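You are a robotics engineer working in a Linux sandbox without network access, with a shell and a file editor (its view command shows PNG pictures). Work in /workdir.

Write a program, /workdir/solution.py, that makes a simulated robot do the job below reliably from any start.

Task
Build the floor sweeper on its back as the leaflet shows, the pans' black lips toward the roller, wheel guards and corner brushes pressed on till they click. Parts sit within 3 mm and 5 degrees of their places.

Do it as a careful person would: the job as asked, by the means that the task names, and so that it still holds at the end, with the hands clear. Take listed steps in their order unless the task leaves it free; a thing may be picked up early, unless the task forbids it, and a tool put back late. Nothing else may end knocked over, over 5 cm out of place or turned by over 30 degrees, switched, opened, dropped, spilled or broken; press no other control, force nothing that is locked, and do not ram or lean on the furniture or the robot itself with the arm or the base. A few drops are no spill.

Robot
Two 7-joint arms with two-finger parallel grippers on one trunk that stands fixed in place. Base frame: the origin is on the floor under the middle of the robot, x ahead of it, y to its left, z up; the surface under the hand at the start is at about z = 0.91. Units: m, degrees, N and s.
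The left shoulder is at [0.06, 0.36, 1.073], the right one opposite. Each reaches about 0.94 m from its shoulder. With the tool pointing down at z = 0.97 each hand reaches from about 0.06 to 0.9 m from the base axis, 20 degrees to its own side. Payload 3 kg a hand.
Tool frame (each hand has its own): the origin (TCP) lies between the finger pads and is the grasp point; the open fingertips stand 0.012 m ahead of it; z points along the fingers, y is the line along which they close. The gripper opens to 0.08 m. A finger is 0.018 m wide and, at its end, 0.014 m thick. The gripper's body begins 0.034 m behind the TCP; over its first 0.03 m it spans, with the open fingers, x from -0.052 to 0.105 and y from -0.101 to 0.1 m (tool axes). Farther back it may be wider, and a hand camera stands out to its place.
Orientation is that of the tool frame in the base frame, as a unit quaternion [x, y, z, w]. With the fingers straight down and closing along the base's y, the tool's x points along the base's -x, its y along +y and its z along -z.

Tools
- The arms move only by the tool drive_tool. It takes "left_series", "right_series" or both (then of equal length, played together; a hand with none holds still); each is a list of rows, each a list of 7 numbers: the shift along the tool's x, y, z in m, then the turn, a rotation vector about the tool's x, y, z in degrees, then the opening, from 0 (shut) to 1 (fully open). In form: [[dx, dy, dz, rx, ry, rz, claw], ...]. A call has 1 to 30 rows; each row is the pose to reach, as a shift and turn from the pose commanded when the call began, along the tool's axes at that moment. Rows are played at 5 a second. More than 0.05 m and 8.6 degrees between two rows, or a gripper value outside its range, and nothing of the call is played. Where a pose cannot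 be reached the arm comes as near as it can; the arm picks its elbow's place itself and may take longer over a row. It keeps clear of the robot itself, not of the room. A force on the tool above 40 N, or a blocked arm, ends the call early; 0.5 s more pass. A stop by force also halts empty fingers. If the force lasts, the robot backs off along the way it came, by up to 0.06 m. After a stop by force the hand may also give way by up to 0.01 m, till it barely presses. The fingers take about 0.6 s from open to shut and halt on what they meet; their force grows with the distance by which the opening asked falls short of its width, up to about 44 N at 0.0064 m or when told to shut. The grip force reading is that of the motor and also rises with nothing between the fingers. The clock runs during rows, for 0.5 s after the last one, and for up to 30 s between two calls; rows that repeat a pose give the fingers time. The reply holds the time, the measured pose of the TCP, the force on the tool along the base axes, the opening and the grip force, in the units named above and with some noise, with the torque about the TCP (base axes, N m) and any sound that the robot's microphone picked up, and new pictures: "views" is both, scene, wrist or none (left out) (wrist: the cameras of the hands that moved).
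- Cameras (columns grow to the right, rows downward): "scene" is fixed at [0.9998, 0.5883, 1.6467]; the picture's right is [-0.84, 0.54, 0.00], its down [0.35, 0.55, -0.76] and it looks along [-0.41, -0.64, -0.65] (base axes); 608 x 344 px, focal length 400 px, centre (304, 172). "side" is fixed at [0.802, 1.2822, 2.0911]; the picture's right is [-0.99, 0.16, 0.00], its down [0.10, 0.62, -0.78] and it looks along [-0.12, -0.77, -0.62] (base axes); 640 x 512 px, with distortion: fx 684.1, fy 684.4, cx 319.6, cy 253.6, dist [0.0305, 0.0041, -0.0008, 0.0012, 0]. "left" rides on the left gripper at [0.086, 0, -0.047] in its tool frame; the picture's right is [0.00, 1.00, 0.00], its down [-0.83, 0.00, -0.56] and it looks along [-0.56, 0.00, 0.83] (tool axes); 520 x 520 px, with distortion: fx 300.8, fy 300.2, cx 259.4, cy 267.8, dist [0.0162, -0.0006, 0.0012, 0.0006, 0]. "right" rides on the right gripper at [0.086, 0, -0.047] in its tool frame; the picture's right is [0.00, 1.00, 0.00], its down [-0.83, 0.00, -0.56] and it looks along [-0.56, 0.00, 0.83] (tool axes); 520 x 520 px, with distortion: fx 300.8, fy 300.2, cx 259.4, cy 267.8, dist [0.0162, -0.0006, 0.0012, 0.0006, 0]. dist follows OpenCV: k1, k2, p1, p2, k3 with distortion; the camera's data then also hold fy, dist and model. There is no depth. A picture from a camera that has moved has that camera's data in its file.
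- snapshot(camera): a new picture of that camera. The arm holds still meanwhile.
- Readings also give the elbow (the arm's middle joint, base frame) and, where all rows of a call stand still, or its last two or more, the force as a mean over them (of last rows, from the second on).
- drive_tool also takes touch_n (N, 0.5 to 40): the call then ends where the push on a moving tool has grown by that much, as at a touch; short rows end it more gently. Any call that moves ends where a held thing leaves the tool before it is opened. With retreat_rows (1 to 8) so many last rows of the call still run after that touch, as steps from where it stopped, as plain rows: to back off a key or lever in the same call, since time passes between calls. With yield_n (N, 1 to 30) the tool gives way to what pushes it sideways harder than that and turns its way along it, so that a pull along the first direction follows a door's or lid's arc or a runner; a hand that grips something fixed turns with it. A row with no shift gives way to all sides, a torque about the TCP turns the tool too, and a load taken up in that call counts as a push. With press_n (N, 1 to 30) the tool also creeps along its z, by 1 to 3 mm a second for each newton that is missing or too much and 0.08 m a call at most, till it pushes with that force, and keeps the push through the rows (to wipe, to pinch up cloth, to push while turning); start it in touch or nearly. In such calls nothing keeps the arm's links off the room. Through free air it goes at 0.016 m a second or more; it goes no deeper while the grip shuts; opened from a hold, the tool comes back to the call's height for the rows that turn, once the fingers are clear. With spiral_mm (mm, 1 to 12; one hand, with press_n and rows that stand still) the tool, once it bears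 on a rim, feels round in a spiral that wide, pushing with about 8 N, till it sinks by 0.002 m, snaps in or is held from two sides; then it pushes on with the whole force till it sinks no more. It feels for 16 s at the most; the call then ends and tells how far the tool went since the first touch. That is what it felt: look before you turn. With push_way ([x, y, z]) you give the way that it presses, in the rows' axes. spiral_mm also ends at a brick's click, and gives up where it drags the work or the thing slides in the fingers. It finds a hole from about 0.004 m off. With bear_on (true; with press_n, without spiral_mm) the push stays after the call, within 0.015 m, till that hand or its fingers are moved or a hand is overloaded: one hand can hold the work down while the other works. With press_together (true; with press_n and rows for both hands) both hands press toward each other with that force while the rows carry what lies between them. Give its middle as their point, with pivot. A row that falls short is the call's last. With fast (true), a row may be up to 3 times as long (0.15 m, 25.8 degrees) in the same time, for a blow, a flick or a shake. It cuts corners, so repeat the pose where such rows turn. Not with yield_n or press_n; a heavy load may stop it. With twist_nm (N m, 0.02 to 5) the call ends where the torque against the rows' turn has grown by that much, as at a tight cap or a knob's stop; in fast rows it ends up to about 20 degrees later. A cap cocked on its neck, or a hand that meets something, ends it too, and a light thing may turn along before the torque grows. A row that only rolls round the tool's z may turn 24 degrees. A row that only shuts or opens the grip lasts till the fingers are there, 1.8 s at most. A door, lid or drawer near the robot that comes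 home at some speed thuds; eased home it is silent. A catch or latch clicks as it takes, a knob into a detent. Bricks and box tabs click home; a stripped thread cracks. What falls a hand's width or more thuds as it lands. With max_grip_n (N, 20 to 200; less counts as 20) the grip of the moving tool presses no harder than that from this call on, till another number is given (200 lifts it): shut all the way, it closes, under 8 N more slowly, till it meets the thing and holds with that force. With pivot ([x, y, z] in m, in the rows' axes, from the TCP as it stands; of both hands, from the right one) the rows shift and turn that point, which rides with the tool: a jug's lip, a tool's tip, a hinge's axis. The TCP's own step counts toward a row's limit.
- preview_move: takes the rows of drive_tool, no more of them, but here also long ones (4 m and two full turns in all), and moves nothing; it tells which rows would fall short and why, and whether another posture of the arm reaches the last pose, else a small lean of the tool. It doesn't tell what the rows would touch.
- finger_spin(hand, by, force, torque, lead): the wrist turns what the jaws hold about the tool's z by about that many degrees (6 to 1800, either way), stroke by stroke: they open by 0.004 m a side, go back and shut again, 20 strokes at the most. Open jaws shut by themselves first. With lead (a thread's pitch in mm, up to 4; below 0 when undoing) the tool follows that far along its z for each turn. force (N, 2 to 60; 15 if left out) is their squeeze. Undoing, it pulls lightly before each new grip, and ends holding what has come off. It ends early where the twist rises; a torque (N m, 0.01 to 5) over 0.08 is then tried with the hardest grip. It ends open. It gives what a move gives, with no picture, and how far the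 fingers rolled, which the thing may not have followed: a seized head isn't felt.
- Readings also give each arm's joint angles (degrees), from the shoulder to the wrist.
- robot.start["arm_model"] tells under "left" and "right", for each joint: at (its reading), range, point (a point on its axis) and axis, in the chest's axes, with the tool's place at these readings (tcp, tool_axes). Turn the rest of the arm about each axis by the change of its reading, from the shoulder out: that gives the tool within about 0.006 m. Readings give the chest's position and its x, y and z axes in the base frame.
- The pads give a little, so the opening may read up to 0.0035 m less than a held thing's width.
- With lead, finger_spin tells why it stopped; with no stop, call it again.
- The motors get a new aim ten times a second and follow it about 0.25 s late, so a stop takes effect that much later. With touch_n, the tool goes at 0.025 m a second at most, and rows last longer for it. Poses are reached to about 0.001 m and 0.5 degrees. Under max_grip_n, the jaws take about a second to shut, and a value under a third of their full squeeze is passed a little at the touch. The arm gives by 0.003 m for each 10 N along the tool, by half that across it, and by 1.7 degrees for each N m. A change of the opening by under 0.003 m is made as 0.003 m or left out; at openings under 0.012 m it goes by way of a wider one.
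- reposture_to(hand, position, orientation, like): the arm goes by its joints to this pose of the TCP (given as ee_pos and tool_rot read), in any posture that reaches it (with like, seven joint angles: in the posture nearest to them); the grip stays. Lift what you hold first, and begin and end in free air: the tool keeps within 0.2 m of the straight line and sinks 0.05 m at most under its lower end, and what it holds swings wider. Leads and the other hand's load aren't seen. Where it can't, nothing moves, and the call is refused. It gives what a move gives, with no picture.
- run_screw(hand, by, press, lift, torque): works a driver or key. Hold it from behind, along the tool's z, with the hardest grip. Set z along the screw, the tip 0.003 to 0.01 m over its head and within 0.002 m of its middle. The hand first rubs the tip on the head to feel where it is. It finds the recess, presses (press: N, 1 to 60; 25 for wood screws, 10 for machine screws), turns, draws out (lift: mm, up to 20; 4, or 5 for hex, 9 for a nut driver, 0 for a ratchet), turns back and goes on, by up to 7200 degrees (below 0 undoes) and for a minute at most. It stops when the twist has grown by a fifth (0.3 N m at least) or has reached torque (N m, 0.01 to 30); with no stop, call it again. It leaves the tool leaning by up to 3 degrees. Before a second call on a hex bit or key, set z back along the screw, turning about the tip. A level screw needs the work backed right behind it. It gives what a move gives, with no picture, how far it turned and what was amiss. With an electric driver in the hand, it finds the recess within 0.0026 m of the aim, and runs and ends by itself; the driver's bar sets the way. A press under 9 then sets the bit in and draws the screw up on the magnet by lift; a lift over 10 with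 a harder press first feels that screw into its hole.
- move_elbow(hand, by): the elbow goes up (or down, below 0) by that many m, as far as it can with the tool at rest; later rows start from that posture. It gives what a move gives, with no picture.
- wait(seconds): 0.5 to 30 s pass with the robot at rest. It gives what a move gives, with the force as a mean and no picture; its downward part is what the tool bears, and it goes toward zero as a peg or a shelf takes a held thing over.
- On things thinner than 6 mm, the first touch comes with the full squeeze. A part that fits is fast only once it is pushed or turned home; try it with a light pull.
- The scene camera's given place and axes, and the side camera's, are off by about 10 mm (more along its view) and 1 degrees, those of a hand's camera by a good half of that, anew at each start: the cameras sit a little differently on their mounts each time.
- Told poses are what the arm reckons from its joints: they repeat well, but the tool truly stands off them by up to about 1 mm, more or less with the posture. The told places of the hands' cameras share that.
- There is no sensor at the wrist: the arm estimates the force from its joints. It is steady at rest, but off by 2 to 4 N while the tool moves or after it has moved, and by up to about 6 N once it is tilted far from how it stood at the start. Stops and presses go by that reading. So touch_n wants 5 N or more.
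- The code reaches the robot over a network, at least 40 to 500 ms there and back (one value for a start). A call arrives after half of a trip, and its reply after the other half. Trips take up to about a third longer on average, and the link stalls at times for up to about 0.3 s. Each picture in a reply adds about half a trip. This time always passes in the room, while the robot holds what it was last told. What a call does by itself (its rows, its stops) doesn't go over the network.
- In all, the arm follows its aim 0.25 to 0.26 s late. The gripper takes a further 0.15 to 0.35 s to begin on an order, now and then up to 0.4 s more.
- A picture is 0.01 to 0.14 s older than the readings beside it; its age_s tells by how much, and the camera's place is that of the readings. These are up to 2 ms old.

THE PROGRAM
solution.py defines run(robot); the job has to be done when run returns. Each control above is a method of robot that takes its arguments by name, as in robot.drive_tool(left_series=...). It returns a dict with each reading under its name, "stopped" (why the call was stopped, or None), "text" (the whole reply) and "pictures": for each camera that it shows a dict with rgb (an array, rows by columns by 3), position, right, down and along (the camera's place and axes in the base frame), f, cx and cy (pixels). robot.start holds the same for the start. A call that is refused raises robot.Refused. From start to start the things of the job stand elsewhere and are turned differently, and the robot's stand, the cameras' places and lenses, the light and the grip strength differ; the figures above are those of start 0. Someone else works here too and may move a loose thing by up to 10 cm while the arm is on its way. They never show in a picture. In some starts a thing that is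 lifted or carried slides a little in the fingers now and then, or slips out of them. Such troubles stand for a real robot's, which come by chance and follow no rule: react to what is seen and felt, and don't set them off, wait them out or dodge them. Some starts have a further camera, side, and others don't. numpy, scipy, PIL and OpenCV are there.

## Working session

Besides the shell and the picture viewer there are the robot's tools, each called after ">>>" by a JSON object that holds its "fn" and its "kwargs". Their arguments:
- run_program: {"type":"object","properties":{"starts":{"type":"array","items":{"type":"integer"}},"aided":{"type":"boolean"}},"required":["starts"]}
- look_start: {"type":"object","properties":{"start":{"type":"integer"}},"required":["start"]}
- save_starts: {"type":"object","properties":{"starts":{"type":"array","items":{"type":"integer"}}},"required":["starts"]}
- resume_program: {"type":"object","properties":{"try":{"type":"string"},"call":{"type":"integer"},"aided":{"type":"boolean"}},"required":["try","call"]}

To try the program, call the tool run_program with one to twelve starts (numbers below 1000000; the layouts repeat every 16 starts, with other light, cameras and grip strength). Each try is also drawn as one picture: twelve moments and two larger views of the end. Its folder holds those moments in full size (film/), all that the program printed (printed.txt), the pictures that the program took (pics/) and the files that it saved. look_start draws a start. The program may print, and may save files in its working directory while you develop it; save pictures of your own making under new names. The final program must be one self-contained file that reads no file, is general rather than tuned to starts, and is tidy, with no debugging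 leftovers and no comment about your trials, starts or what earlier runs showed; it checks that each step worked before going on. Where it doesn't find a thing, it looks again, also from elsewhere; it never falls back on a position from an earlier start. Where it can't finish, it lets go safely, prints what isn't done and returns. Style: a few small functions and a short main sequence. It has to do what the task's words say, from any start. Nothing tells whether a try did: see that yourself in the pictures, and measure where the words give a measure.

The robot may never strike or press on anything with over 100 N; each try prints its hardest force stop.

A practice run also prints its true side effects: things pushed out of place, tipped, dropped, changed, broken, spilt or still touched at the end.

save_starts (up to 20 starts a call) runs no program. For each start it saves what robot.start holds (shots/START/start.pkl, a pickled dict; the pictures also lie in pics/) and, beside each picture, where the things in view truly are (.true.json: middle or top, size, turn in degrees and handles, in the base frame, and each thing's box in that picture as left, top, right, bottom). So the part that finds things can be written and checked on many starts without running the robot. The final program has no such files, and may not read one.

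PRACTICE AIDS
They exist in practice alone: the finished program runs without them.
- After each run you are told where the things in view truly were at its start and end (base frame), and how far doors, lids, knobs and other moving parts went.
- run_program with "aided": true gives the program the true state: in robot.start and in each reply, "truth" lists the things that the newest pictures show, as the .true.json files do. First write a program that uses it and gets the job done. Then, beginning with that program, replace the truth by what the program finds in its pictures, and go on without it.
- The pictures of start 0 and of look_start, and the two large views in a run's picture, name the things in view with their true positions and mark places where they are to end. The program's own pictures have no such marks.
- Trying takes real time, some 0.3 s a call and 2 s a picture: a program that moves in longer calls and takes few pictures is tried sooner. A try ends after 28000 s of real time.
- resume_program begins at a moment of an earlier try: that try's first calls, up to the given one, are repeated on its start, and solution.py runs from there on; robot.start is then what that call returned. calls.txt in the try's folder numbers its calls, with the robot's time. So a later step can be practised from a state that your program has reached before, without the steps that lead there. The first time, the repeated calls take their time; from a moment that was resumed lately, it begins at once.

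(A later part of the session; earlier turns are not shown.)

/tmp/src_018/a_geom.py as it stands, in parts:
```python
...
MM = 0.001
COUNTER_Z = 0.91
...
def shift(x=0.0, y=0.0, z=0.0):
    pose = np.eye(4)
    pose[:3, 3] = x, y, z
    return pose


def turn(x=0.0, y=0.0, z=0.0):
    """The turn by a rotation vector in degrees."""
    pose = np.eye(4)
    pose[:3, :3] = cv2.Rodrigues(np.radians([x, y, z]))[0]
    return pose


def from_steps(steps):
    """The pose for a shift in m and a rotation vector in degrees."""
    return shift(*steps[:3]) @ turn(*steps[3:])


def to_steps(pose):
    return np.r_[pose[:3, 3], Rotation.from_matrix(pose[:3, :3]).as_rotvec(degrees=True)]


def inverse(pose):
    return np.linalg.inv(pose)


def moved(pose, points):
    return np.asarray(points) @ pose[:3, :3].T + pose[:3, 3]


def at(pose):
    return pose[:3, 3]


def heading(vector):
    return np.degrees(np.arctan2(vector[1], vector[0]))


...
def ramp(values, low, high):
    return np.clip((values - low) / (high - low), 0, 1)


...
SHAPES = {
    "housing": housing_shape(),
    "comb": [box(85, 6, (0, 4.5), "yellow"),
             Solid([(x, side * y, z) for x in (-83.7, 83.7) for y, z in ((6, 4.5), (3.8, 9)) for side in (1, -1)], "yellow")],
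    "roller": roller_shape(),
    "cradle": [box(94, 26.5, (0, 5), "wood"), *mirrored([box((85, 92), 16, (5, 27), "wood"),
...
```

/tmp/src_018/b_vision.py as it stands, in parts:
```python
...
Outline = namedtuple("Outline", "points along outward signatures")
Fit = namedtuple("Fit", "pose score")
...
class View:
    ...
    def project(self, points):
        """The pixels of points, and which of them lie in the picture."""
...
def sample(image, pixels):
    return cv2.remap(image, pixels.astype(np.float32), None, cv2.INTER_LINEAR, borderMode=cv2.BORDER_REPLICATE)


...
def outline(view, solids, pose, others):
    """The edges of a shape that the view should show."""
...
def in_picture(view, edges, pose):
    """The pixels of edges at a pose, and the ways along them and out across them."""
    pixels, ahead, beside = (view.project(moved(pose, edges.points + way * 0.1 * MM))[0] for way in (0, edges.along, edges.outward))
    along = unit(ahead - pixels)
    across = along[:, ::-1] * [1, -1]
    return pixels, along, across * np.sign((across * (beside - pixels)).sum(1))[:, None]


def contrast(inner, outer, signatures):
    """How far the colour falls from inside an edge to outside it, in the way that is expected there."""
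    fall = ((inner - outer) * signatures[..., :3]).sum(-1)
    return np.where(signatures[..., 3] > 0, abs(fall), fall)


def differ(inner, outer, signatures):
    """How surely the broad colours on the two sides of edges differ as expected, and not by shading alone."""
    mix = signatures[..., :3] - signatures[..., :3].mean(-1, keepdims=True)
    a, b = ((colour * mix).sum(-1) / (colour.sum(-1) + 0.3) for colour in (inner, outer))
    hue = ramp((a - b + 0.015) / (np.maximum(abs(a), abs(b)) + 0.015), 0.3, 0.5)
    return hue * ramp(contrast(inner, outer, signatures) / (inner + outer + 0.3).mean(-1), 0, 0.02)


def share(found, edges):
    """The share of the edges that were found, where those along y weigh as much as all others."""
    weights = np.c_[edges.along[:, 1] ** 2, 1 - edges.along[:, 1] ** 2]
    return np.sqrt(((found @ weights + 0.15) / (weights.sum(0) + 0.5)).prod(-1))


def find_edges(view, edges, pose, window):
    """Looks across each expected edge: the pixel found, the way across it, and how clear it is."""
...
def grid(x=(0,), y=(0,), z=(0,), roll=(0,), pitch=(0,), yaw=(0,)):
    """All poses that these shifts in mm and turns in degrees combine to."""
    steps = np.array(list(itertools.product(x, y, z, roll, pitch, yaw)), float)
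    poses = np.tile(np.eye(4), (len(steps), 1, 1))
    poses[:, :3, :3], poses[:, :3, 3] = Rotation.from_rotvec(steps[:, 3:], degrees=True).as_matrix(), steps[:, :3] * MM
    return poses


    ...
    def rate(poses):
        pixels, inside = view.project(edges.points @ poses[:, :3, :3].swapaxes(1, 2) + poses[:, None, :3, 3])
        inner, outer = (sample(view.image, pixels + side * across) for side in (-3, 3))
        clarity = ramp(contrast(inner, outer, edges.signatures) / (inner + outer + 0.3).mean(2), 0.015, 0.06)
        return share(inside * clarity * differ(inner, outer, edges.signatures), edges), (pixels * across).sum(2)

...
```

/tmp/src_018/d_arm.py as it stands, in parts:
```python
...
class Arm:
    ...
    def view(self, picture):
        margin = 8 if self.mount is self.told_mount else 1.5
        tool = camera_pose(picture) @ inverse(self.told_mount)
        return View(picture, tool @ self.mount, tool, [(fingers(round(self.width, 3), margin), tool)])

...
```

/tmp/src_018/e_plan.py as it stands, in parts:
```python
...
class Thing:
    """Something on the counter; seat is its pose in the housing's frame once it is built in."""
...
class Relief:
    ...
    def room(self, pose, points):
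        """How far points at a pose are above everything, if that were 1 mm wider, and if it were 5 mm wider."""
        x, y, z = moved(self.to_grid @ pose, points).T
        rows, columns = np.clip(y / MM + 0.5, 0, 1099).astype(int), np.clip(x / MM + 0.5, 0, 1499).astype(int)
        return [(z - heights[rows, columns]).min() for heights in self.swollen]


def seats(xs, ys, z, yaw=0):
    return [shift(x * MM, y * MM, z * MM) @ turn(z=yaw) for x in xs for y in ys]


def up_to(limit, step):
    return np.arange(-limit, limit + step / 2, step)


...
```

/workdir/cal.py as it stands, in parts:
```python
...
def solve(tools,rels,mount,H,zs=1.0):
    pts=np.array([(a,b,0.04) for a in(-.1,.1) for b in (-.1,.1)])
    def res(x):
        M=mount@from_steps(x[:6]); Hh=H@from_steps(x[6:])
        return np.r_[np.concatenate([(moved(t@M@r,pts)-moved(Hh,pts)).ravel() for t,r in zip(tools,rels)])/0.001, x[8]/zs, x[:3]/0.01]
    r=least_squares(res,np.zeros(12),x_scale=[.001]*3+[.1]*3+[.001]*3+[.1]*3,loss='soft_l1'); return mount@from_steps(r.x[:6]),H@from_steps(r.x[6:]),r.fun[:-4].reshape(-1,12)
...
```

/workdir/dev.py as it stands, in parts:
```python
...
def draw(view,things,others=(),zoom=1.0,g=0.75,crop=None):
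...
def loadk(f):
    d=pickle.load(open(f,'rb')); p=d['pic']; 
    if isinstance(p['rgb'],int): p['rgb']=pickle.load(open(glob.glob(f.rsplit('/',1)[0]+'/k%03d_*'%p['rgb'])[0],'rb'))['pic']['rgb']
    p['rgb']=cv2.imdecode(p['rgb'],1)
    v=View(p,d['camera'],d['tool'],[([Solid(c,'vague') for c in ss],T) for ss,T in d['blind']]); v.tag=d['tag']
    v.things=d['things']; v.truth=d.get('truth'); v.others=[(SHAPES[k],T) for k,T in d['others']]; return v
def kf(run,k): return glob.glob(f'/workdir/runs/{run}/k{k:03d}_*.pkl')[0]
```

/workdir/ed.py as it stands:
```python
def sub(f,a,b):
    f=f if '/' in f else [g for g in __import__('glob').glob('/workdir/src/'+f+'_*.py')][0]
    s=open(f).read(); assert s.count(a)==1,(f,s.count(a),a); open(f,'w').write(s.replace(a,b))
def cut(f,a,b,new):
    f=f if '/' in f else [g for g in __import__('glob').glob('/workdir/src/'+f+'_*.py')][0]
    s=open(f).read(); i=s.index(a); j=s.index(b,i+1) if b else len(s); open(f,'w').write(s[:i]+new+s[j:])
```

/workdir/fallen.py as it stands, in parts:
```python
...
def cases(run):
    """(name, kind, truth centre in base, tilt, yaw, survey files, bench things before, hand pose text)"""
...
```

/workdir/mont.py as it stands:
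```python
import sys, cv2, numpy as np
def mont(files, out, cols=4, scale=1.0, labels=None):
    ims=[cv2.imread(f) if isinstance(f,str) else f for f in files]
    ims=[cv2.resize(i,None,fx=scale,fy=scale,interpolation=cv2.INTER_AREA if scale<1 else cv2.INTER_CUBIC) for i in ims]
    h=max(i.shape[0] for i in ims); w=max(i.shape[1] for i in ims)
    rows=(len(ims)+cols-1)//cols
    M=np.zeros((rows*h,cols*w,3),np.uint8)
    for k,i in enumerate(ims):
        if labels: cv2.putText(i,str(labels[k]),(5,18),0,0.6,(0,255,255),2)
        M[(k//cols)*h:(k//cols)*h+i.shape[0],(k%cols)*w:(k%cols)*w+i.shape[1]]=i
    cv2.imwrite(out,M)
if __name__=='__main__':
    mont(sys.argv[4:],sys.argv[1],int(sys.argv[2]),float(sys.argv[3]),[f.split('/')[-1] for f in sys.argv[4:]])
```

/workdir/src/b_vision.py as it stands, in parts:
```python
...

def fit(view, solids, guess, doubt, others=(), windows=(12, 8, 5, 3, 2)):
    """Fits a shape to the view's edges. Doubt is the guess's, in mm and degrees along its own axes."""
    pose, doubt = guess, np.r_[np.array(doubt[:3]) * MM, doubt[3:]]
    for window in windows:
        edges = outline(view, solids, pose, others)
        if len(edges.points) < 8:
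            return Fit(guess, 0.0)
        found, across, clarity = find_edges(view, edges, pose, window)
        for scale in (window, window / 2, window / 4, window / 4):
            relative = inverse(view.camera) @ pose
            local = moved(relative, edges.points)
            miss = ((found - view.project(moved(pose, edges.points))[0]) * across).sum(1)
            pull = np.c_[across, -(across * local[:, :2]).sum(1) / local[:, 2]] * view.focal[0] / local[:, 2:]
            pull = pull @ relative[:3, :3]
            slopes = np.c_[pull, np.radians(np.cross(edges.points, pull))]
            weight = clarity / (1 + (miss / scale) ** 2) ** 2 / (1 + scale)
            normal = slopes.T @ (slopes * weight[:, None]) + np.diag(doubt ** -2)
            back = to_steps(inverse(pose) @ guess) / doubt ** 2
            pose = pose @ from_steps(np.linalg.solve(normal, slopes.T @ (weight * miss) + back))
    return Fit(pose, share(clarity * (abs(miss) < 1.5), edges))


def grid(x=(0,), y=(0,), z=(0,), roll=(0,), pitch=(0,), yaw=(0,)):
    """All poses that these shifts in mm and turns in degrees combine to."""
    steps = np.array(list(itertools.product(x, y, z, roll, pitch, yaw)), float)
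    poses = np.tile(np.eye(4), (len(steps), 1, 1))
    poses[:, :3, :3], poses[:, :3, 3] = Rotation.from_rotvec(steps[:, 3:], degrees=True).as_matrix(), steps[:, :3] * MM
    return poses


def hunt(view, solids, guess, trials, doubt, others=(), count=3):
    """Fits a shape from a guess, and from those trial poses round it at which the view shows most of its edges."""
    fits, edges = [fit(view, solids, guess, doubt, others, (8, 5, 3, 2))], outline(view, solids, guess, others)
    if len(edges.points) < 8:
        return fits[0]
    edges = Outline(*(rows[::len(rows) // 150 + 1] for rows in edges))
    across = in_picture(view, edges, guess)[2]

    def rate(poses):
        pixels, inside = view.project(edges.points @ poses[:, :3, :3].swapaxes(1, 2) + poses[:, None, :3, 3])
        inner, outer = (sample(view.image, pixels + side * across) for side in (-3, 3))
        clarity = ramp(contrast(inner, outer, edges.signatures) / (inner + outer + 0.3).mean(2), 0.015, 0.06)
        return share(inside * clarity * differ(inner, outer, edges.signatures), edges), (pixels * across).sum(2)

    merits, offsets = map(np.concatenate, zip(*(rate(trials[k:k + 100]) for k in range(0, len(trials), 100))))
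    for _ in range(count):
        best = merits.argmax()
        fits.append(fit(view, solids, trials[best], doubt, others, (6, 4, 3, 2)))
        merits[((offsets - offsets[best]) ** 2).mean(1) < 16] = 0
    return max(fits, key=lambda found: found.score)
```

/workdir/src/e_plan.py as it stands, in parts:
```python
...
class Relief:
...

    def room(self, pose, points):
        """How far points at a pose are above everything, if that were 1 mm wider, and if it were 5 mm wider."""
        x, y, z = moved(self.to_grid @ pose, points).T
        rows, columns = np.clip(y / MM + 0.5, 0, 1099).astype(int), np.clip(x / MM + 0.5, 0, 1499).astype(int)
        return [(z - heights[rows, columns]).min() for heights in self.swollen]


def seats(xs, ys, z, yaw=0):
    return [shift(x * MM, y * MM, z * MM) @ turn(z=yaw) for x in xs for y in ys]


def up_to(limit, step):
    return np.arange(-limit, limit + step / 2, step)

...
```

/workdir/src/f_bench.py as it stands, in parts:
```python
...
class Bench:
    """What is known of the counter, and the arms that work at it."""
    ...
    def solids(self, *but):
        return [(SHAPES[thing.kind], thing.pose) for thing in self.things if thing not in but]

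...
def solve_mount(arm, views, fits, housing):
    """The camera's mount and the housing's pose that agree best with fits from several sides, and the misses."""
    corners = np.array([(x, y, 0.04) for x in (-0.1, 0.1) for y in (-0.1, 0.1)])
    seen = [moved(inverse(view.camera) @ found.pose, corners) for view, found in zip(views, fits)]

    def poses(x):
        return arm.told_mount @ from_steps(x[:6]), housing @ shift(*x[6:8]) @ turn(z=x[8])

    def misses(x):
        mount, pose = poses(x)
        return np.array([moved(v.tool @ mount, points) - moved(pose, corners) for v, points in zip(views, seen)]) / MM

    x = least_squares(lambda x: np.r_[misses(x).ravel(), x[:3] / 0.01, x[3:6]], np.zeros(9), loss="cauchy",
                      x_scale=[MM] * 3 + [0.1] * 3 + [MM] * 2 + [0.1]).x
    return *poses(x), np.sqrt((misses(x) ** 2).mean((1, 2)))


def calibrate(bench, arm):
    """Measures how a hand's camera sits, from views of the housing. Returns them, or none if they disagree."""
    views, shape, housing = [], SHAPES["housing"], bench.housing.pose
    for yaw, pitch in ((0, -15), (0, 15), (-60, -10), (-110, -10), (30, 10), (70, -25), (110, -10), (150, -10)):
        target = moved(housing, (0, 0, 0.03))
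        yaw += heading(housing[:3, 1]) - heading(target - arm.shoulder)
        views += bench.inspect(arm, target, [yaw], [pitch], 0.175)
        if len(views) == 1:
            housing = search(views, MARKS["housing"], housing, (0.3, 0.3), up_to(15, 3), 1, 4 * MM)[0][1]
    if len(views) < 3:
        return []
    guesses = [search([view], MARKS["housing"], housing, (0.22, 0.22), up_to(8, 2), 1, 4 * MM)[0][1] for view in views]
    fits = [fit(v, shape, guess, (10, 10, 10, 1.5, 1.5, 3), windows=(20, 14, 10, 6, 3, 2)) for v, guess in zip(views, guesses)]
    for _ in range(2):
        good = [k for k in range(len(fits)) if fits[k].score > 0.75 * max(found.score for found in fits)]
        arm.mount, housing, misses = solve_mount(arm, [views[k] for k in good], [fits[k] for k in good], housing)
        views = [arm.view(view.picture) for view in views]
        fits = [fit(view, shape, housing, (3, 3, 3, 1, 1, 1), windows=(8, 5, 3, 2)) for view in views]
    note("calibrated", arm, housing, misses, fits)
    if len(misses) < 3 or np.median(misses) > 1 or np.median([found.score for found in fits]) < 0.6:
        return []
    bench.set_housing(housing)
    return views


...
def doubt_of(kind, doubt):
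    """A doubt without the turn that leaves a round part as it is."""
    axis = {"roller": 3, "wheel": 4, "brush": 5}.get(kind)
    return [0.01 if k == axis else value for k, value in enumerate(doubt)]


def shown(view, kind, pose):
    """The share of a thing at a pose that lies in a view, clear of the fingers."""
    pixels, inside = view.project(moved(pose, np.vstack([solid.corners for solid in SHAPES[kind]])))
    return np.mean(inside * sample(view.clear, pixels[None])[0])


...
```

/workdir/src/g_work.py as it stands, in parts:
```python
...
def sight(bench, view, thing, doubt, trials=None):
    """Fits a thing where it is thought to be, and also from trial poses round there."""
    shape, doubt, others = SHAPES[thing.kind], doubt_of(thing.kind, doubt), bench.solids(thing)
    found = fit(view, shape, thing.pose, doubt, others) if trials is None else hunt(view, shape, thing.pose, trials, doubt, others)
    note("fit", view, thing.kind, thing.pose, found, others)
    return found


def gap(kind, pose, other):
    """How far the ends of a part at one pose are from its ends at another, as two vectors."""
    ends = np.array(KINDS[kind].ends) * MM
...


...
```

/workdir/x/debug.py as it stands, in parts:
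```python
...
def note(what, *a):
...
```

View /workdir/v/a.png

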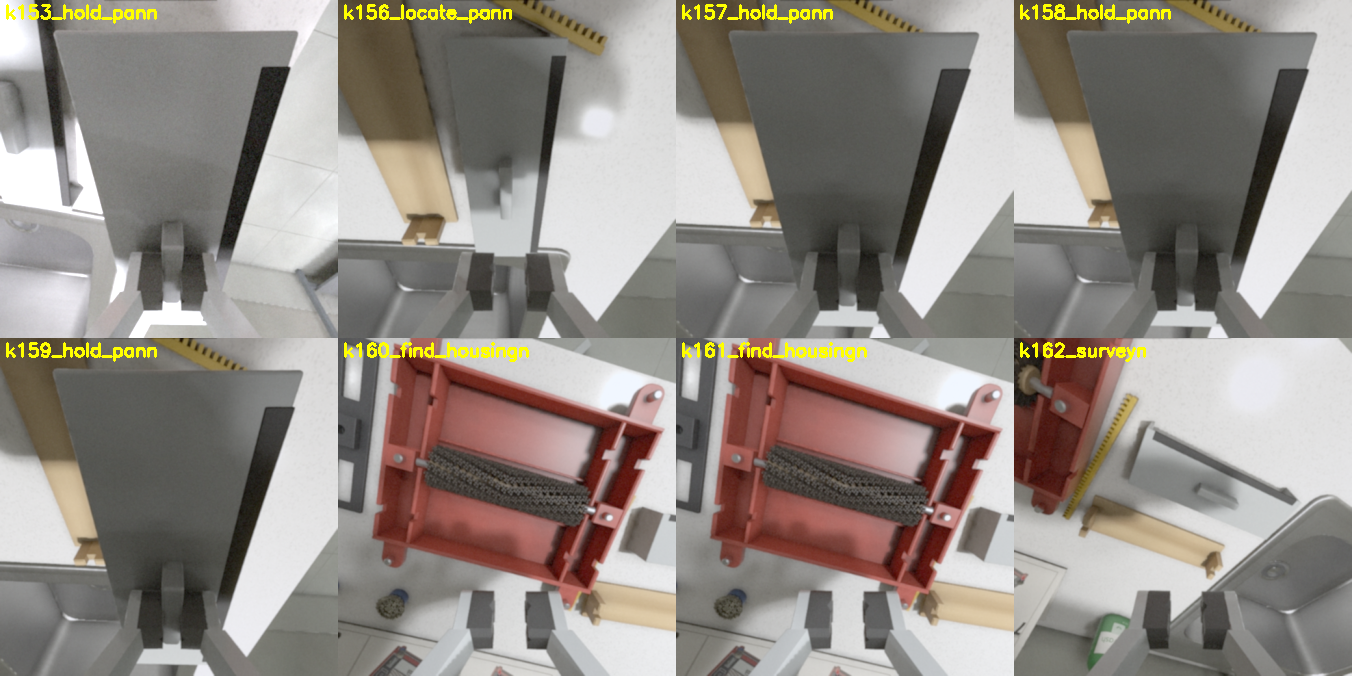

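```bash
cd /workdir; export OMP_NUM_THREADS=1; python3 - <<'EOF'
from ed import *
cut('b','def fit(view, solids','def grid(','''def misses(view, edges, pose, found, across):
    """How many pixels the edges that were found lie from those at a pose, and how a step of the pose moves these."""
    relative = inverse(view.camera) @ pose
    local = moved(relative, edges.points)
    pull = np.c_[across, -(across * local[:, :2]).sum(1) / local[:, 2]] * view.focal[0] / local[:, 2:] @ relative[:3, :3]
    miss = ((found - view.project(moved(pose, edges.points))[0]) * across).sum(1)
    return miss, np.c_[pull, np.radians(np.cross(edges.points, pull))]


def joined(rows):
    return [np.concatenate(column) for column in zip(*rows)]


def fit(views, solids, guess, doubt, others=(), windows=(12, 8, 5, 3, 2)):
    """Fits a shape to the edges in views. Doubt is the guess's, in mm and degrees along its own axes."""
    pose, doubt = guess, np.r_[np.array(doubt[:3]) * MM, doubt[3:]]
    for window in windows:
        seen = [(view, edges) for view in views if len((edges := outline(view, solids, pose, others)).points) >= 8]
        if not seen:
            return Fit(guess, 0.0)
        found = [find_edges(view, edges, pose, window) for view, edges in seen]
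        clarity = joined(found)[2]
        for scale in (window, window / 2, window / 4, window / 4):
            miss, slopes = joined(misses(*entry, pose, *lines[:2]) for entry, lines in zip(seen, found))
            weight = clarity / (1 + (miss / scale) ** 2) ** 2 / (1 + scale)
            normal = slopes.T @ (slopes * weight[:, None]) + np.diag(doubt ** -2)
            back = to_steps(inverse(pose) @ guess) / doubt ** 2
            pose = pose @ from_steps(np.linalg.solve(normal, slopes.T @ (weight * miss) + back))
    return Fit(pose, share(clarity * (abs(miss) < 1.5), Outline(*joined(edges for _, edges in seen))))


''')
cut('b','def hunt(',None,'''def rate(view, solids, guess, trials, others=(), count=150):
    """For trial poses round a guess: about what share of a shape's edges the view shows, and where these lie."""
    edges = outline(view, solids, guess, others)
    if len(edges.points) < 8:
        return np.zeros(len(trials)), np.zeros((len(trials), 1))
    edges = Outline(*(rows[::len(rows) // count + 1] for rows in edges))
    across = in_picture(view, edges, guess)[2]

    def rate_some(poses):
        pixels, inside = view.project(edges.points @ poses[:, :3, :3].swapaxes(1, 2) + poses[:, None, :3, 3])
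        inner, outer = (sample(view.image, pixels + side * across) for side in (-3, 3))
        clarity = ramp(contrast(inner, outer, edges.signatures) / (inner + outer + 0.3).mean(2), 0.015, 0.06)
        return share(inside * clarity * differ(inner, outer, edges.signatures), edges), (pixels * across).sum(2)

    return joined(rate_some(trials[k:k + 100]) for k in range(0, len(trials), 100))


def hunt(view, solids, guess, trials, doubt, others=(), count=3):
    """Fits a shape from a guess, and from those trial poses round it at which the view shows most of its edges."""
    fits = [fit([view], solids, guess, doubt, others, (8, 5, 3, 2))]
    merits, offsets = rate(view, solids, guess, trials, others)
    for _ in range(count):
        best = merits.argmax()
        if merits[best] > 0:
            fits.append(fit([view], solids, trials[best], doubt, others, (6, 4, 3, 2)))
            merits[((offsets - offsets[best]) ** 2).mean(1) < 16] = 0
    return max(fits, key=lambda found: found.score)
''')
sub('f','fits = [fit(v, shape, guess,','fits = [fit([v], shape, guess,')
sub('f','fits = [fit(view, shape, housing,','fits = [fit([view], shape, housing,')
sub('g','found = fit(view, shape,','found = fit([view], shape,')
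sub('f','''    def misses(x):''','''    def errors(x):''')
sub('f','np.r_[misses(x).ravel()','np.r_[errors(x).ravel()')
sub('f','np.sqrt((misses(x) ** 2)','np.sqrt((errors(x) ** 2)')
sub('f','and the misses."""','and the errors."""')
sub('f','arm.mount, housing, misses = ','arm.mount, housing, errors = ')
sub('f','note("calibrated", arm, housing, misses, fits)','note("calibrated", arm, housing, errors, fits)')
sub('f','if len(misses) < 3 or np.median(misses) > 1','if len(errors) < 3 or np.median(errors) > 1')
cut('e','    def room(self','def seats(','''    def room(self, pose, points):
        """How far points at a pose are above everything, if that were 1 mm wider, and if it were 5 mm wider."""
        x, y, z = moved(self.to_grid @ pose, points).T
        rows, columns = np.clip(y / MM + 0.5, 0, 1099).astype(int), np.clip(x / MM + 0.5, 0, 1499).astype(int)
        return [(z - heights[rows, columns]).min() for heights in self.swollen]

    def rest(self, spots, points):
        """For spots on the counter, how high a body with these points round its middle comes to rest over each."""
        cells = (moved(self.to_grid, spots)[:, None, :2] + (points @ self.to_grid[:3, :3].T)[:, :2]) / MM
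        return (sample(self.swollen[0], cells) - points[:, 2]).max(1)


''')
EOF
cat > src/fz_fallen.py <<'EOF'


# ---------------------------------------------------------------- parts that have fallen

# How a fallen part can lie: its turns about the upright, its pitches, and the ranges of roll between which it topples.
Tumble = namedtuple("Tumble", "yaws pitches rolls")
ALL_ROUND = range(0, 360, 15)
TUMBLES = {
    "comb": Tumble(up_to(42, 3), up_to(42, 3), [[0], [90], [180], [270]]),
    "roller": Tumble(up_to(60, 4), up_to(32, 4), [[0]]),
    "pan": Tumble(up_to(40, 4), up_to(32, 4), [up_to(30, 7.5), [80, 90, 100], [140, 152, 165], [195, 208, 220], [260, 270, 280]]),
    "wheel": Tumble(ALL_ROUND, [0], [[0], [20, 30, 40], [50, 58, 66], [75, 85]]),
    "guard": Tumble(up_to(40, 4), up_to(40, 8), [up_to(20, 4)]),
    "brush": Tumble(ALL_ROUND, [0], [[0, 12, 24], [65, 77, 90], [135, 150], [170]]),
}
ASKEW = (4, 4, 4, 6, 4, 4)


def middle_of(kind):
    corners = np.vstack([solid.corners for solid in SHAPES[kind]])
    return (corners.min(0) + corners.max(0)) / 2


def resting(relief, kind, spots, turns):
    """For each spot on the counter, the pose in which a part lies lowest over it with one of these turns."""
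    middle = middle_of(kind)
    points = np.vstack([solid.edges[:, :3] for solid in SHAPES[kind]]) - middle
    heights = np.array([relief.rest(spots, moved(pose, points[::len(points) // 150 + 1])) for pose in turns])
    poses = turns[heights.argmin(0)]
    poses[:, :3, 3] = spots + np.outer(heights.min(0), (0, 0, 1))
    return poses @ shift(*-middle)


def find_fallen(bench, views, kind, start):
    """The best fit of a part that fell from a pose, of all the ways in which it could lie round there."""
    tumble, relief, shape = TUMBLES[kind], bench.relief(), SHAPES[kind]
    below = moved(start, middle_of(kind)) * (1, 1, 0) + (0, 0, COUNTER_Z)
    spots = below + grid(x=up_to(60, 3), y=up_to(60, 3))[:, :3, 3]
    spots = spots[np.linalg.norm(spots - below, axis=1) < 0.061]
    guesses = []
    for rolls in tumble.rolls:
        found = []
        for yaw in heading(start[:3, 0]) + np.array(tumble.yaws):
            turns = np.array([turn(z=yaw) @ turn(y=pitch) @ turn(x=roll) for pitch in tumble.pitches for roll in rolls])
            trials = resting(relief, kind, spots, turns)
            usual = shift(*below + (0, 0, 0.03)) @ turns[len(turns) // 2] @ shift(*-middle_of(kind))
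            merits = sum(rate(view, shape, usual, trials, count=60)[0] for view in views)
            found += [(merits[k], trials[k]) for k in np.argsort(-merits)[:5]]
        note("coarse", rolls, found)
        for _ in range(3):
            guesses.append(max(found, key=first)[1])
            found = [(merit * (np.linalg.norm(gap(kind, pose, guesses[-1]), axis=1).max() > 0.012), pose) for merit, pose in found]
    fits = [fit(views, shape, guess, doubt_of(kind, ASKEW), bench.solids(), (8, 5, 3, 2)) for guess in guesses]
    note("fallen", kind, fits)
    return max(fits, key=lambda found: found.score)
EOF
cat > t31.py <<'EOF'
from fallen import *
import dev
class R: pass
def bench_of(c,vs):
    r=R(); r.start=pickle.load(open('shots/0/start.pkl','rb')); b=Bench(r); th=vs[0].things; b.housing.pose=th[0][1]
    P=moved(b.housing.pose,c['pos'])
    b.things+=[Thing(k,T) for k,T in th[1:] if not (k==c['kind'] and np.linalg.norm(moved(T,middle_of(k))-P)<0.03)]
    return b,P
def tilt(T): return np.degrees(np.arctan2(T[2,1],T[2,2])),np.degrees(np.arcsin(T[2,0]))
if __name__=='__main__':
    rng=np.random.default_rng(0); ims=[];L=[]
    for c in cases(sys.argv[1]):
        if c['kind'] not in sys.argv[2:] : continue
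        vs=[loadk(kf(c['run'],k)) for k in c['ks']]; b,P=bench_of(c,vs); kind=c['kind']
        start=shift(*P+np.r_[rng.uniform(-.025,.025,2),.05])@turn(z=c['yaw']+rng.uniform(-15,15)+90*(kind=='guard')*0)
        if kind=='guard': start=shift(*at(start))@turn(z=c['yaw']+rng.uniform(-15,15))
        got={}
        def nt(w,*a):
            if w=='fallen': got['fits']=a[1]
            if w=='coarse': got.setdefault('c',[]).append('%.2f/%.2f'%(max(m for m,_ in a[1])/len(vs),max([m for m,T in a[1] if np.linalg.norm(moved(T,middle_of(kind))-P)<0.008]+[0])/len(vs)))
        dev.note=nt; t=time.time(); f=find_fallen(b,vs,kind,start)
        if kind=='pan':
            f2=find_fallen(b,vs,kind,start@turn(z=180))
            if f2.score>f.score: f=f2
            else: dev.note('fallen',kind,[f]+got['fits'])
        err=lambda f:np.linalg.norm(moved(f.pose,middle_of(kind))-P)*1000
        print(kind,c['run'][-2:],c['ks'][0],'tilt',c['tilt'],'-> %.2f err %.1f roll %.0f pitch %.0f'%(f.score,err(f),*tilt(f.pose)),'|',*['%.2f(%d,r%d)'%(g.score,err(g),tilt(g.pose)[0]) for g in sorted(got['fits'],key=lambda g:-g.score)[1:5]],'|',*got['c'][:5],'%.0fs'%(time.time()-t),flush=True)
        v=max(vs,key=lambda v:shown(v,kind,f.pose)-np.linalg.norm(v.project(P)[0]-260)/2000)
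        small=kind in('wheel','brush'); im=draw(v,[(SHAPES[kind],f.pose)],b.solids(),2 if small else 1,.55,260 if small else 390)
        ims.append(cv2.resize(im,(260,260))); L.append('%s %s k%d'%(kind,c['run'][-2:],c['ks'][0]))
    mont(ims,'v/%s.png'%sys.argv[2],5,1,L)
EOF
(python3 t31.py 019 brush comb guard > a.txt 2>&1 &  python3 t31.py 019 wheel roller pan > b.txt 2>&1; wait); cat a.txt b.txt
```

```text
Traceback (most recent call last):
  File "/workdir/t31.py", line 14, in <module>
    vs=[loadk(kf(c['run'],k)) for k in c['ks']]; b,P=bench_of(c,vs); kind=c['kind']
                                                     ~~~~~~~~^^^^^^
  File "/workdir/t31.py", line 7, in bench_of
    b.things+=[Thing(k,T) for k,T in th[1:] if not (k==c['kind'] and np.linalg.norm(moved(T,middle_of(k))-P)<0.03)]
                                                                                            ^^^^^^^^^
NameError: name 'middle_of' is not defined
Traceback (most recent call last):
  File "/workdir/t31.py", line 14, in <module>
    vs=[loadk(kf(c['run'],k)) for k in c['ks']]; b,P=bench_of(c,vs); kind=c['kind']
                                                     ~~~~~~~~^^^^^^
  File "/workdir/t31.py", line 7, in bench_of
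    b.things+=[Thing(k,T) for k,T in th[1:] if not (k==c['kind'] and np.linalg.norm(moved(T,middle_of(k))-P)<0.03)]
                                                                                            ^^^^^^^^^
NameError: name 'middle_of' is not defined
```

```bash
cd /workdir; export OMP_NUM_THREADS=1; mv src/g_work.py src/h_work.py; mv src/fz_fallen.py src/g_fallen.py; (python3 t31.py 019 brush comb guard > a.txt 2>&1 &  python3 t31.py 019 wheel roller pan > b.txt 2>&1; wait); cat a.txt b.txt
```

```text
Still running in the background as job /tmp/bash_jobs.1000/6236ada8d1d8 (pid 22112).
```

```bash
cd /workdir; cat a.txt b.txt; uptime
```

```text
brush 48 333 tilt 0.0 -> 0.71 err 1.8 roll 1 pitch -1 | 0.34(47,r2) 0.31(17,r151) 0.29(46,r0) 0.28(9,r65) | 0.76/0.76 0.43/0.31 0.47/0.47 0.41/0.41 14s
brush 52 322 tilt 0.0 -> 0.74 err 2.5 roll -3 pitch -1 | 0.74(2,r-2) 0.72(2,r1) 0.25(84,r91) 0.22(8,r74) | 0.90/0.90 0.41/0.37 0.30/0.26 0.30/0.23 15s
brush 52 339 tilt 77.0 -> 0.72 err 2.8 roll 70 pitch -0 | 0.45(3,r151) 0.42(3,r155) 0.42(4,r167) 0.41(3,r169) | 0.50/0.50 0.58/0.58 0.43/0.43 0.41/0.41 12s
brush 55 229 tilt 146.0 -> 0.81 err 1.0 roll 157 pitch 3 | 0.80(0,r153) 0.49(4,r173) 0.49(4,r173) 0.47(5,r153) | 0.46/0.34 0.58/0.54 0.83/0.83 0.84/0.84 15s
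brush 56 305 tilt 0.0 -> 0.81 err 2.3 roll 0 pitch -3 | 0.76(1,r-3) 0.75(1,r1) 0.36(7,r163) 0.34(5,r156) | 0.84/0.84 0.50/0.00 0.34/0.33 0.31/0.31 18s
brush 60 273 tilt 77.0 -> 0.84 err 2.3 roll 84 pitch 0 | 0.52(7,r0) 0.52(7,r0) 0.46(5,r-6) 0.42(14,r138) | 0.73/0.73 0.88/0.88 0.69/0.63 0.65/0.59 20s
brush 60 289 tilt 0.0 -> 0.43 err 4.1 roll -2 pitch -1 | 0.25(59,r79) 0.25(29,r148) 0.21(27,r82) 0.21(28,r151) | 0.58/0.53 0.41/0.28 0.32/0.00 0.27/0.00 18s
brush 60 413 tilt 169.0 -> 0.95 err 5.8 roll 89 pitch 0 | 0.94(1,r76) 0.93(2,r171) 0.93(2,r171) 0.89(5,r0) | 0.29/0.29 0.31/0.31 0.30/0.30 0.31/0.31 4s
brush 61 363 tilt 77.0 -> 0.49 err 3.7 roll 77 pitch -1 | 0.28(4,r168) 0.27(2,r150) 0.26(5,r169) 0.26(5,r169) | 0.51/0.51 0.76/0.76 0.56/0.56 0.58/0.58 18s
brush 61 431 tilt 23.0 -> 0.61 err 1.9 roll 25 pitch 7 | 0.29(9,r-1) 0.26(70,r132) 0.25(2,r64) 0.23(77,r137) | 0.52/0.52 0.38/0.38 0.35/0.27 0.32/0.00 21s
comb 55 31 tilt 39.0 -> 0.90 err 1.6 roll 179 pitch 15 | 0.84(1,r176) 0.78(2,r176) 0.78(4,r-105) 0.76(1,r-104) | 0.88/0.88 0.87/0.87 0.92/0.92 0.69/0.68 41s
comb 56 30 tilt 14.0 -> 0.99 err 1.6 roll 176 pitch -14 | 0.99(1,r175) 0.98(1,r175) 0.89(4,r-1) 0.86(4,r-1) | 0.94/0.94 0.71/0.71 0.88/0.88 0.66/0.66 41s
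comb 57 29 tilt 0.0 -> 0.94 err 2.0 roll 82 pitch 0 | 0.94(2,r1) 0.91(3,r179) 0.85(2,r-98) 0.84(3,r-98) | 0.94/0.94 0.91/0.91 0.96/0.96 0.91/0.91 40s
comb 59 32 tilt 90.0 -> 0.85 err 2.9 roll 88 pitch 1 | 0.71(2,r-92) 0.70(3,r-92) 0.64(5,r7) 0.63(5,r6) | 0.86/0.86 0.87/0.87 0.90/0.90 0.80/0.80 38s
comb 61 32 tilt 88.0 -> 0.99 err 2.3 roll 87 pitch 18 | 0.84(2,r-93) 0.82(2,r-93) 0.72(4,r179) 0.71(4,r178) | 0.79/0.79 0.89/0.89 0.94/0.94 0.84/0.84 36s
guard 48 271 tilt 0.0 -> 1.00 err 1.5 roll 0 pitch -1 | 1.00(1,r0) 1.00(1,r0) | 0.95/0.95 19s
guard 51 207 tilt 28.0 -> 0.63 err 33.3 roll -0 pitch -0 | 0.32(39,r0) 0.19(62,r-4) | 0.60/0.00 18s
guard 56 250 tilt 0.0 -> 0.95 err 1.1 roll 0 pitch 1 | 0.23(19,r0) 0.17(44,r-14) | 0.63/0.63 18s
guard 60 243 tilt 0.0 -> 0.65 err 1.5 roll 0 pitch -1 | 0.64(1,r0) 0.12(56,r-8) | 0.72/0.72 21s
guard 61 280 tilt 7.0 -> 0.77 err 2.0 roll 0 pitch 5 | 0.56(34,r5) 0.33(14,r-3) | 0.66/0.66 23s
pan 48 80 tilt 152.0 -> 0.57 err 0.9 roll -154 pitch -1 | 0.54(10,r162) 0.53(6,r-161) 0.42(7,r-90) 0.40(4,r164) | 0.74/0.73 0.68/0.58 0.79/0.74 0.79/0.79 0.66/0.62 137s
pan 51 70 tilt 0.0 -> 0.49 err 18.4 roll -8 pitch 13 | 0.49(1,r-176) 0.39(11,r148) 0.38(11,r153) 0.33(49,r-167) | 0.65/0.00 0.63/0.00 0.68/0.00 0.70/0.00 0.61/0.00 161s
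pan 54 81 tilt 18.0 -> 0.33 err 3.2 roll 4 pitch -14 | 0.31(19,r82) 0.28(19,r-165) 0.28(6,r158) 0.26(11,r-14) | 0.70/0.65 0.71/0.62 0.75/0.00 0.74/0.74 0.60/0.58 135s
pan 56 161 tilt 90.0 -> 0.57 err 2.8 roll 91 pitch -14 | 0.33(13,r20) 0.30(49,r-89) 0.30(21,r3) 0.29(28,r163) | 0.60/0.56 0.62/0.54 0.66/0.00 0.59/0.00 0.64/0.00 143s
pan 57 62 tilt 16.0 -> 0.45 err 14.2 roll 1 pitch 11 | 0.40(22,r151) 0.36(22,r151) 0.33(7,r171) 0.31(30,r30) | 0.64/0.64 0.57/0.00 0.66/0.00 0.62/0.61 0.57/0.50 131s
pan 59 103 tilt 29.0 -> 0.83 err 1.5 roll 28 pitch 9 | 0.38(3,r-23) 0.33(34,r-166) 0.33(54,r-80) 0.32(51,r102) | 0.83/0.83 0.69/0.00 0.70/0.69 0.71/0.66 0.68/0.00 150s
pan 61 103 tilt 0.0 -> 0.69 err 2.0 roll -1 pitch -1 | 0.65(1,r0) 0.61(7,r-170) 0.60(6,r3) 0.57(6,r166) | 0.76/0.76 0.62/0.59 0.69/0.65 0.65/0.65 0.60/0.57 117s
pan 61 162 tilt 0.0 -> 0.73 err 2.6 roll 1 pitch 0 | 0.61(2,r0) 0.46(3,r-7) 0.38(3,r-1) 0.29(5,r-165) | 0.92/0.92 0.62/0.51 0.72/0.72 0.67/0.67 0.58/0.48 141s
roller 48 57 tilt 16.0 -> 0.43 err 2.5 roll -0 pitch -11 | 0.35(9,r0) 0.24(22,r0) | 0.72/0.72 9s
roller 54 42 tilt 51.0 -> 0.85 err 6.9 roll 1 pitch 15 | 0.81(5,r0) 0.81(6,r0) | 0.89/0.89 8s
roller 55 53 tilt 60.0 -> 0.94 err 6.0 roll 0 pitch -2 | 0.61(8,r0) 0.54(14,r0) | 0.84/0.82 9s
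roller 60 41 tilt 25.0 -> 0.77 err 1.9 roll -0 pitch -0 | 0.74(2,r0) 0.35(35,r0) | 0.79/0.79 9s
wheel 48 174 tilt 93.0 -> 0.79 err 1.6 roll 61 pitch -10 | 0.61(4,r70) 0.48(4,r75) 0.43(5,r35) 0.42(11,r41) | 0.54/0.00 0.55/0.55 0.61/0.61 0.58/0.58 10s
wheel 51 137 tilt 11.0 -> 0.61 err 2.4 roll -4 pitch -0 | 0.33(15,r82) 0.32(21,r44) 0.30(17,r-2) 0.26(14,r82) | 0.84/0.00 0.77/0.00 0.70/0.00 0.72/0.00 17s
 20:53:29 up  8:00,  0 users,  load average: 1.05, 1.24, 1.42
```

```bash
cd /workdir; sleep 150; tail -9 b.txt; ls -la v/wheel.png
```

```text
wheel 51 137 tilt 11.0 -> 0.61 err 2.4 roll -4 pitch -0 | 0.33(15,r82) 0.32(21,r44) 0.30(17,r-2) 0.26(14,r82) | 0.84/0.00 0.77/0.00 0.70/0.00 0.72/0.00 17s
wheel 52 84 tilt 11.0 -> 0.42 err 45.7 roll 79 pitch 2 | 0.37(47,r64) 0.33(48,r22) 0.33(51,r0) 0.31(49,r0) | 0.81/0.75 0.76/0.66 0.75/0.00 0.76/0.00 19s
wheel 52 248 tilt 84.0 -> 0.68 err 0.7 roll 60 pitch 4 | 0.58(3,r84) 0.41(16,r2) 0.37(48,r38) 0.35(5,r41) | 0.50/0.42 0.51/0.50 0.62/0.62 0.57/0.57 12s
wheel 54 120 tilt 11.0 -> 0.83 err 0.9 roll 1 pitch 0 | 0.49(31,r72) 0.45(42,r-1) 0.44(6,r64) 0.43(31,r41) | 0.60/0.60 0.51/0.46 0.46/0.46 0.45/0.40 13s
wheel 55 103 tilt 11.0 -> 0.72 err 2.5 roll 1 pitch -0 | 0.40(9,r55) 0.39(13,r36) 0.30(17,r35) 0.27(13,r29) | 0.59/0.59 0.53/0.00 0.53/0.00 0.53/0.00 10s
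wheel 57 228 tilt 104.0 -> 0.43 err 32.8 roll 57 pitch 3 | 0.30(41,r-2) 0.30(35,r59) 0.29(43,r18) 0.26(37,r85) | 0.66/0.00 0.70/0.00 0.70/0.00 0.62/0.00 15s
wheel 60 77 tilt 94.0 -> 0.66 err 2.4 roll 53 pitch 1 | 0.65(2,r66) 0.62(1,r49) 0.60(11,r40) 0.57(3,r83) | 0.56/0.56 0.61/0.60 0.63/0.63 0.64/0.64 8s
wheel 60 106 tilt 11.0 -> 0.74 err 60.6 roll 66 pitch 0 | 0.67(60,r44) 0.65(61,r73) 0.60(60,r75) 0.56(58,r67) | 0.79/0.00 0.81/0.00 0.85/0.00 0.81/0.00 15s
wheel 61 189 tilt 112.0 -> 0.81 err 1.6 roll 56 pitch -1 | 0.77(1,r45) 0.67(0,r42) 0.66(4,r88) 0.61(12,r78) | 0.80/0.80 0.84/0.84 0.88/0.88 0.87/0.86 15s
-rw-r--r-- 1 agent agent 2091782 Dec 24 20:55 v/wheel.png
```

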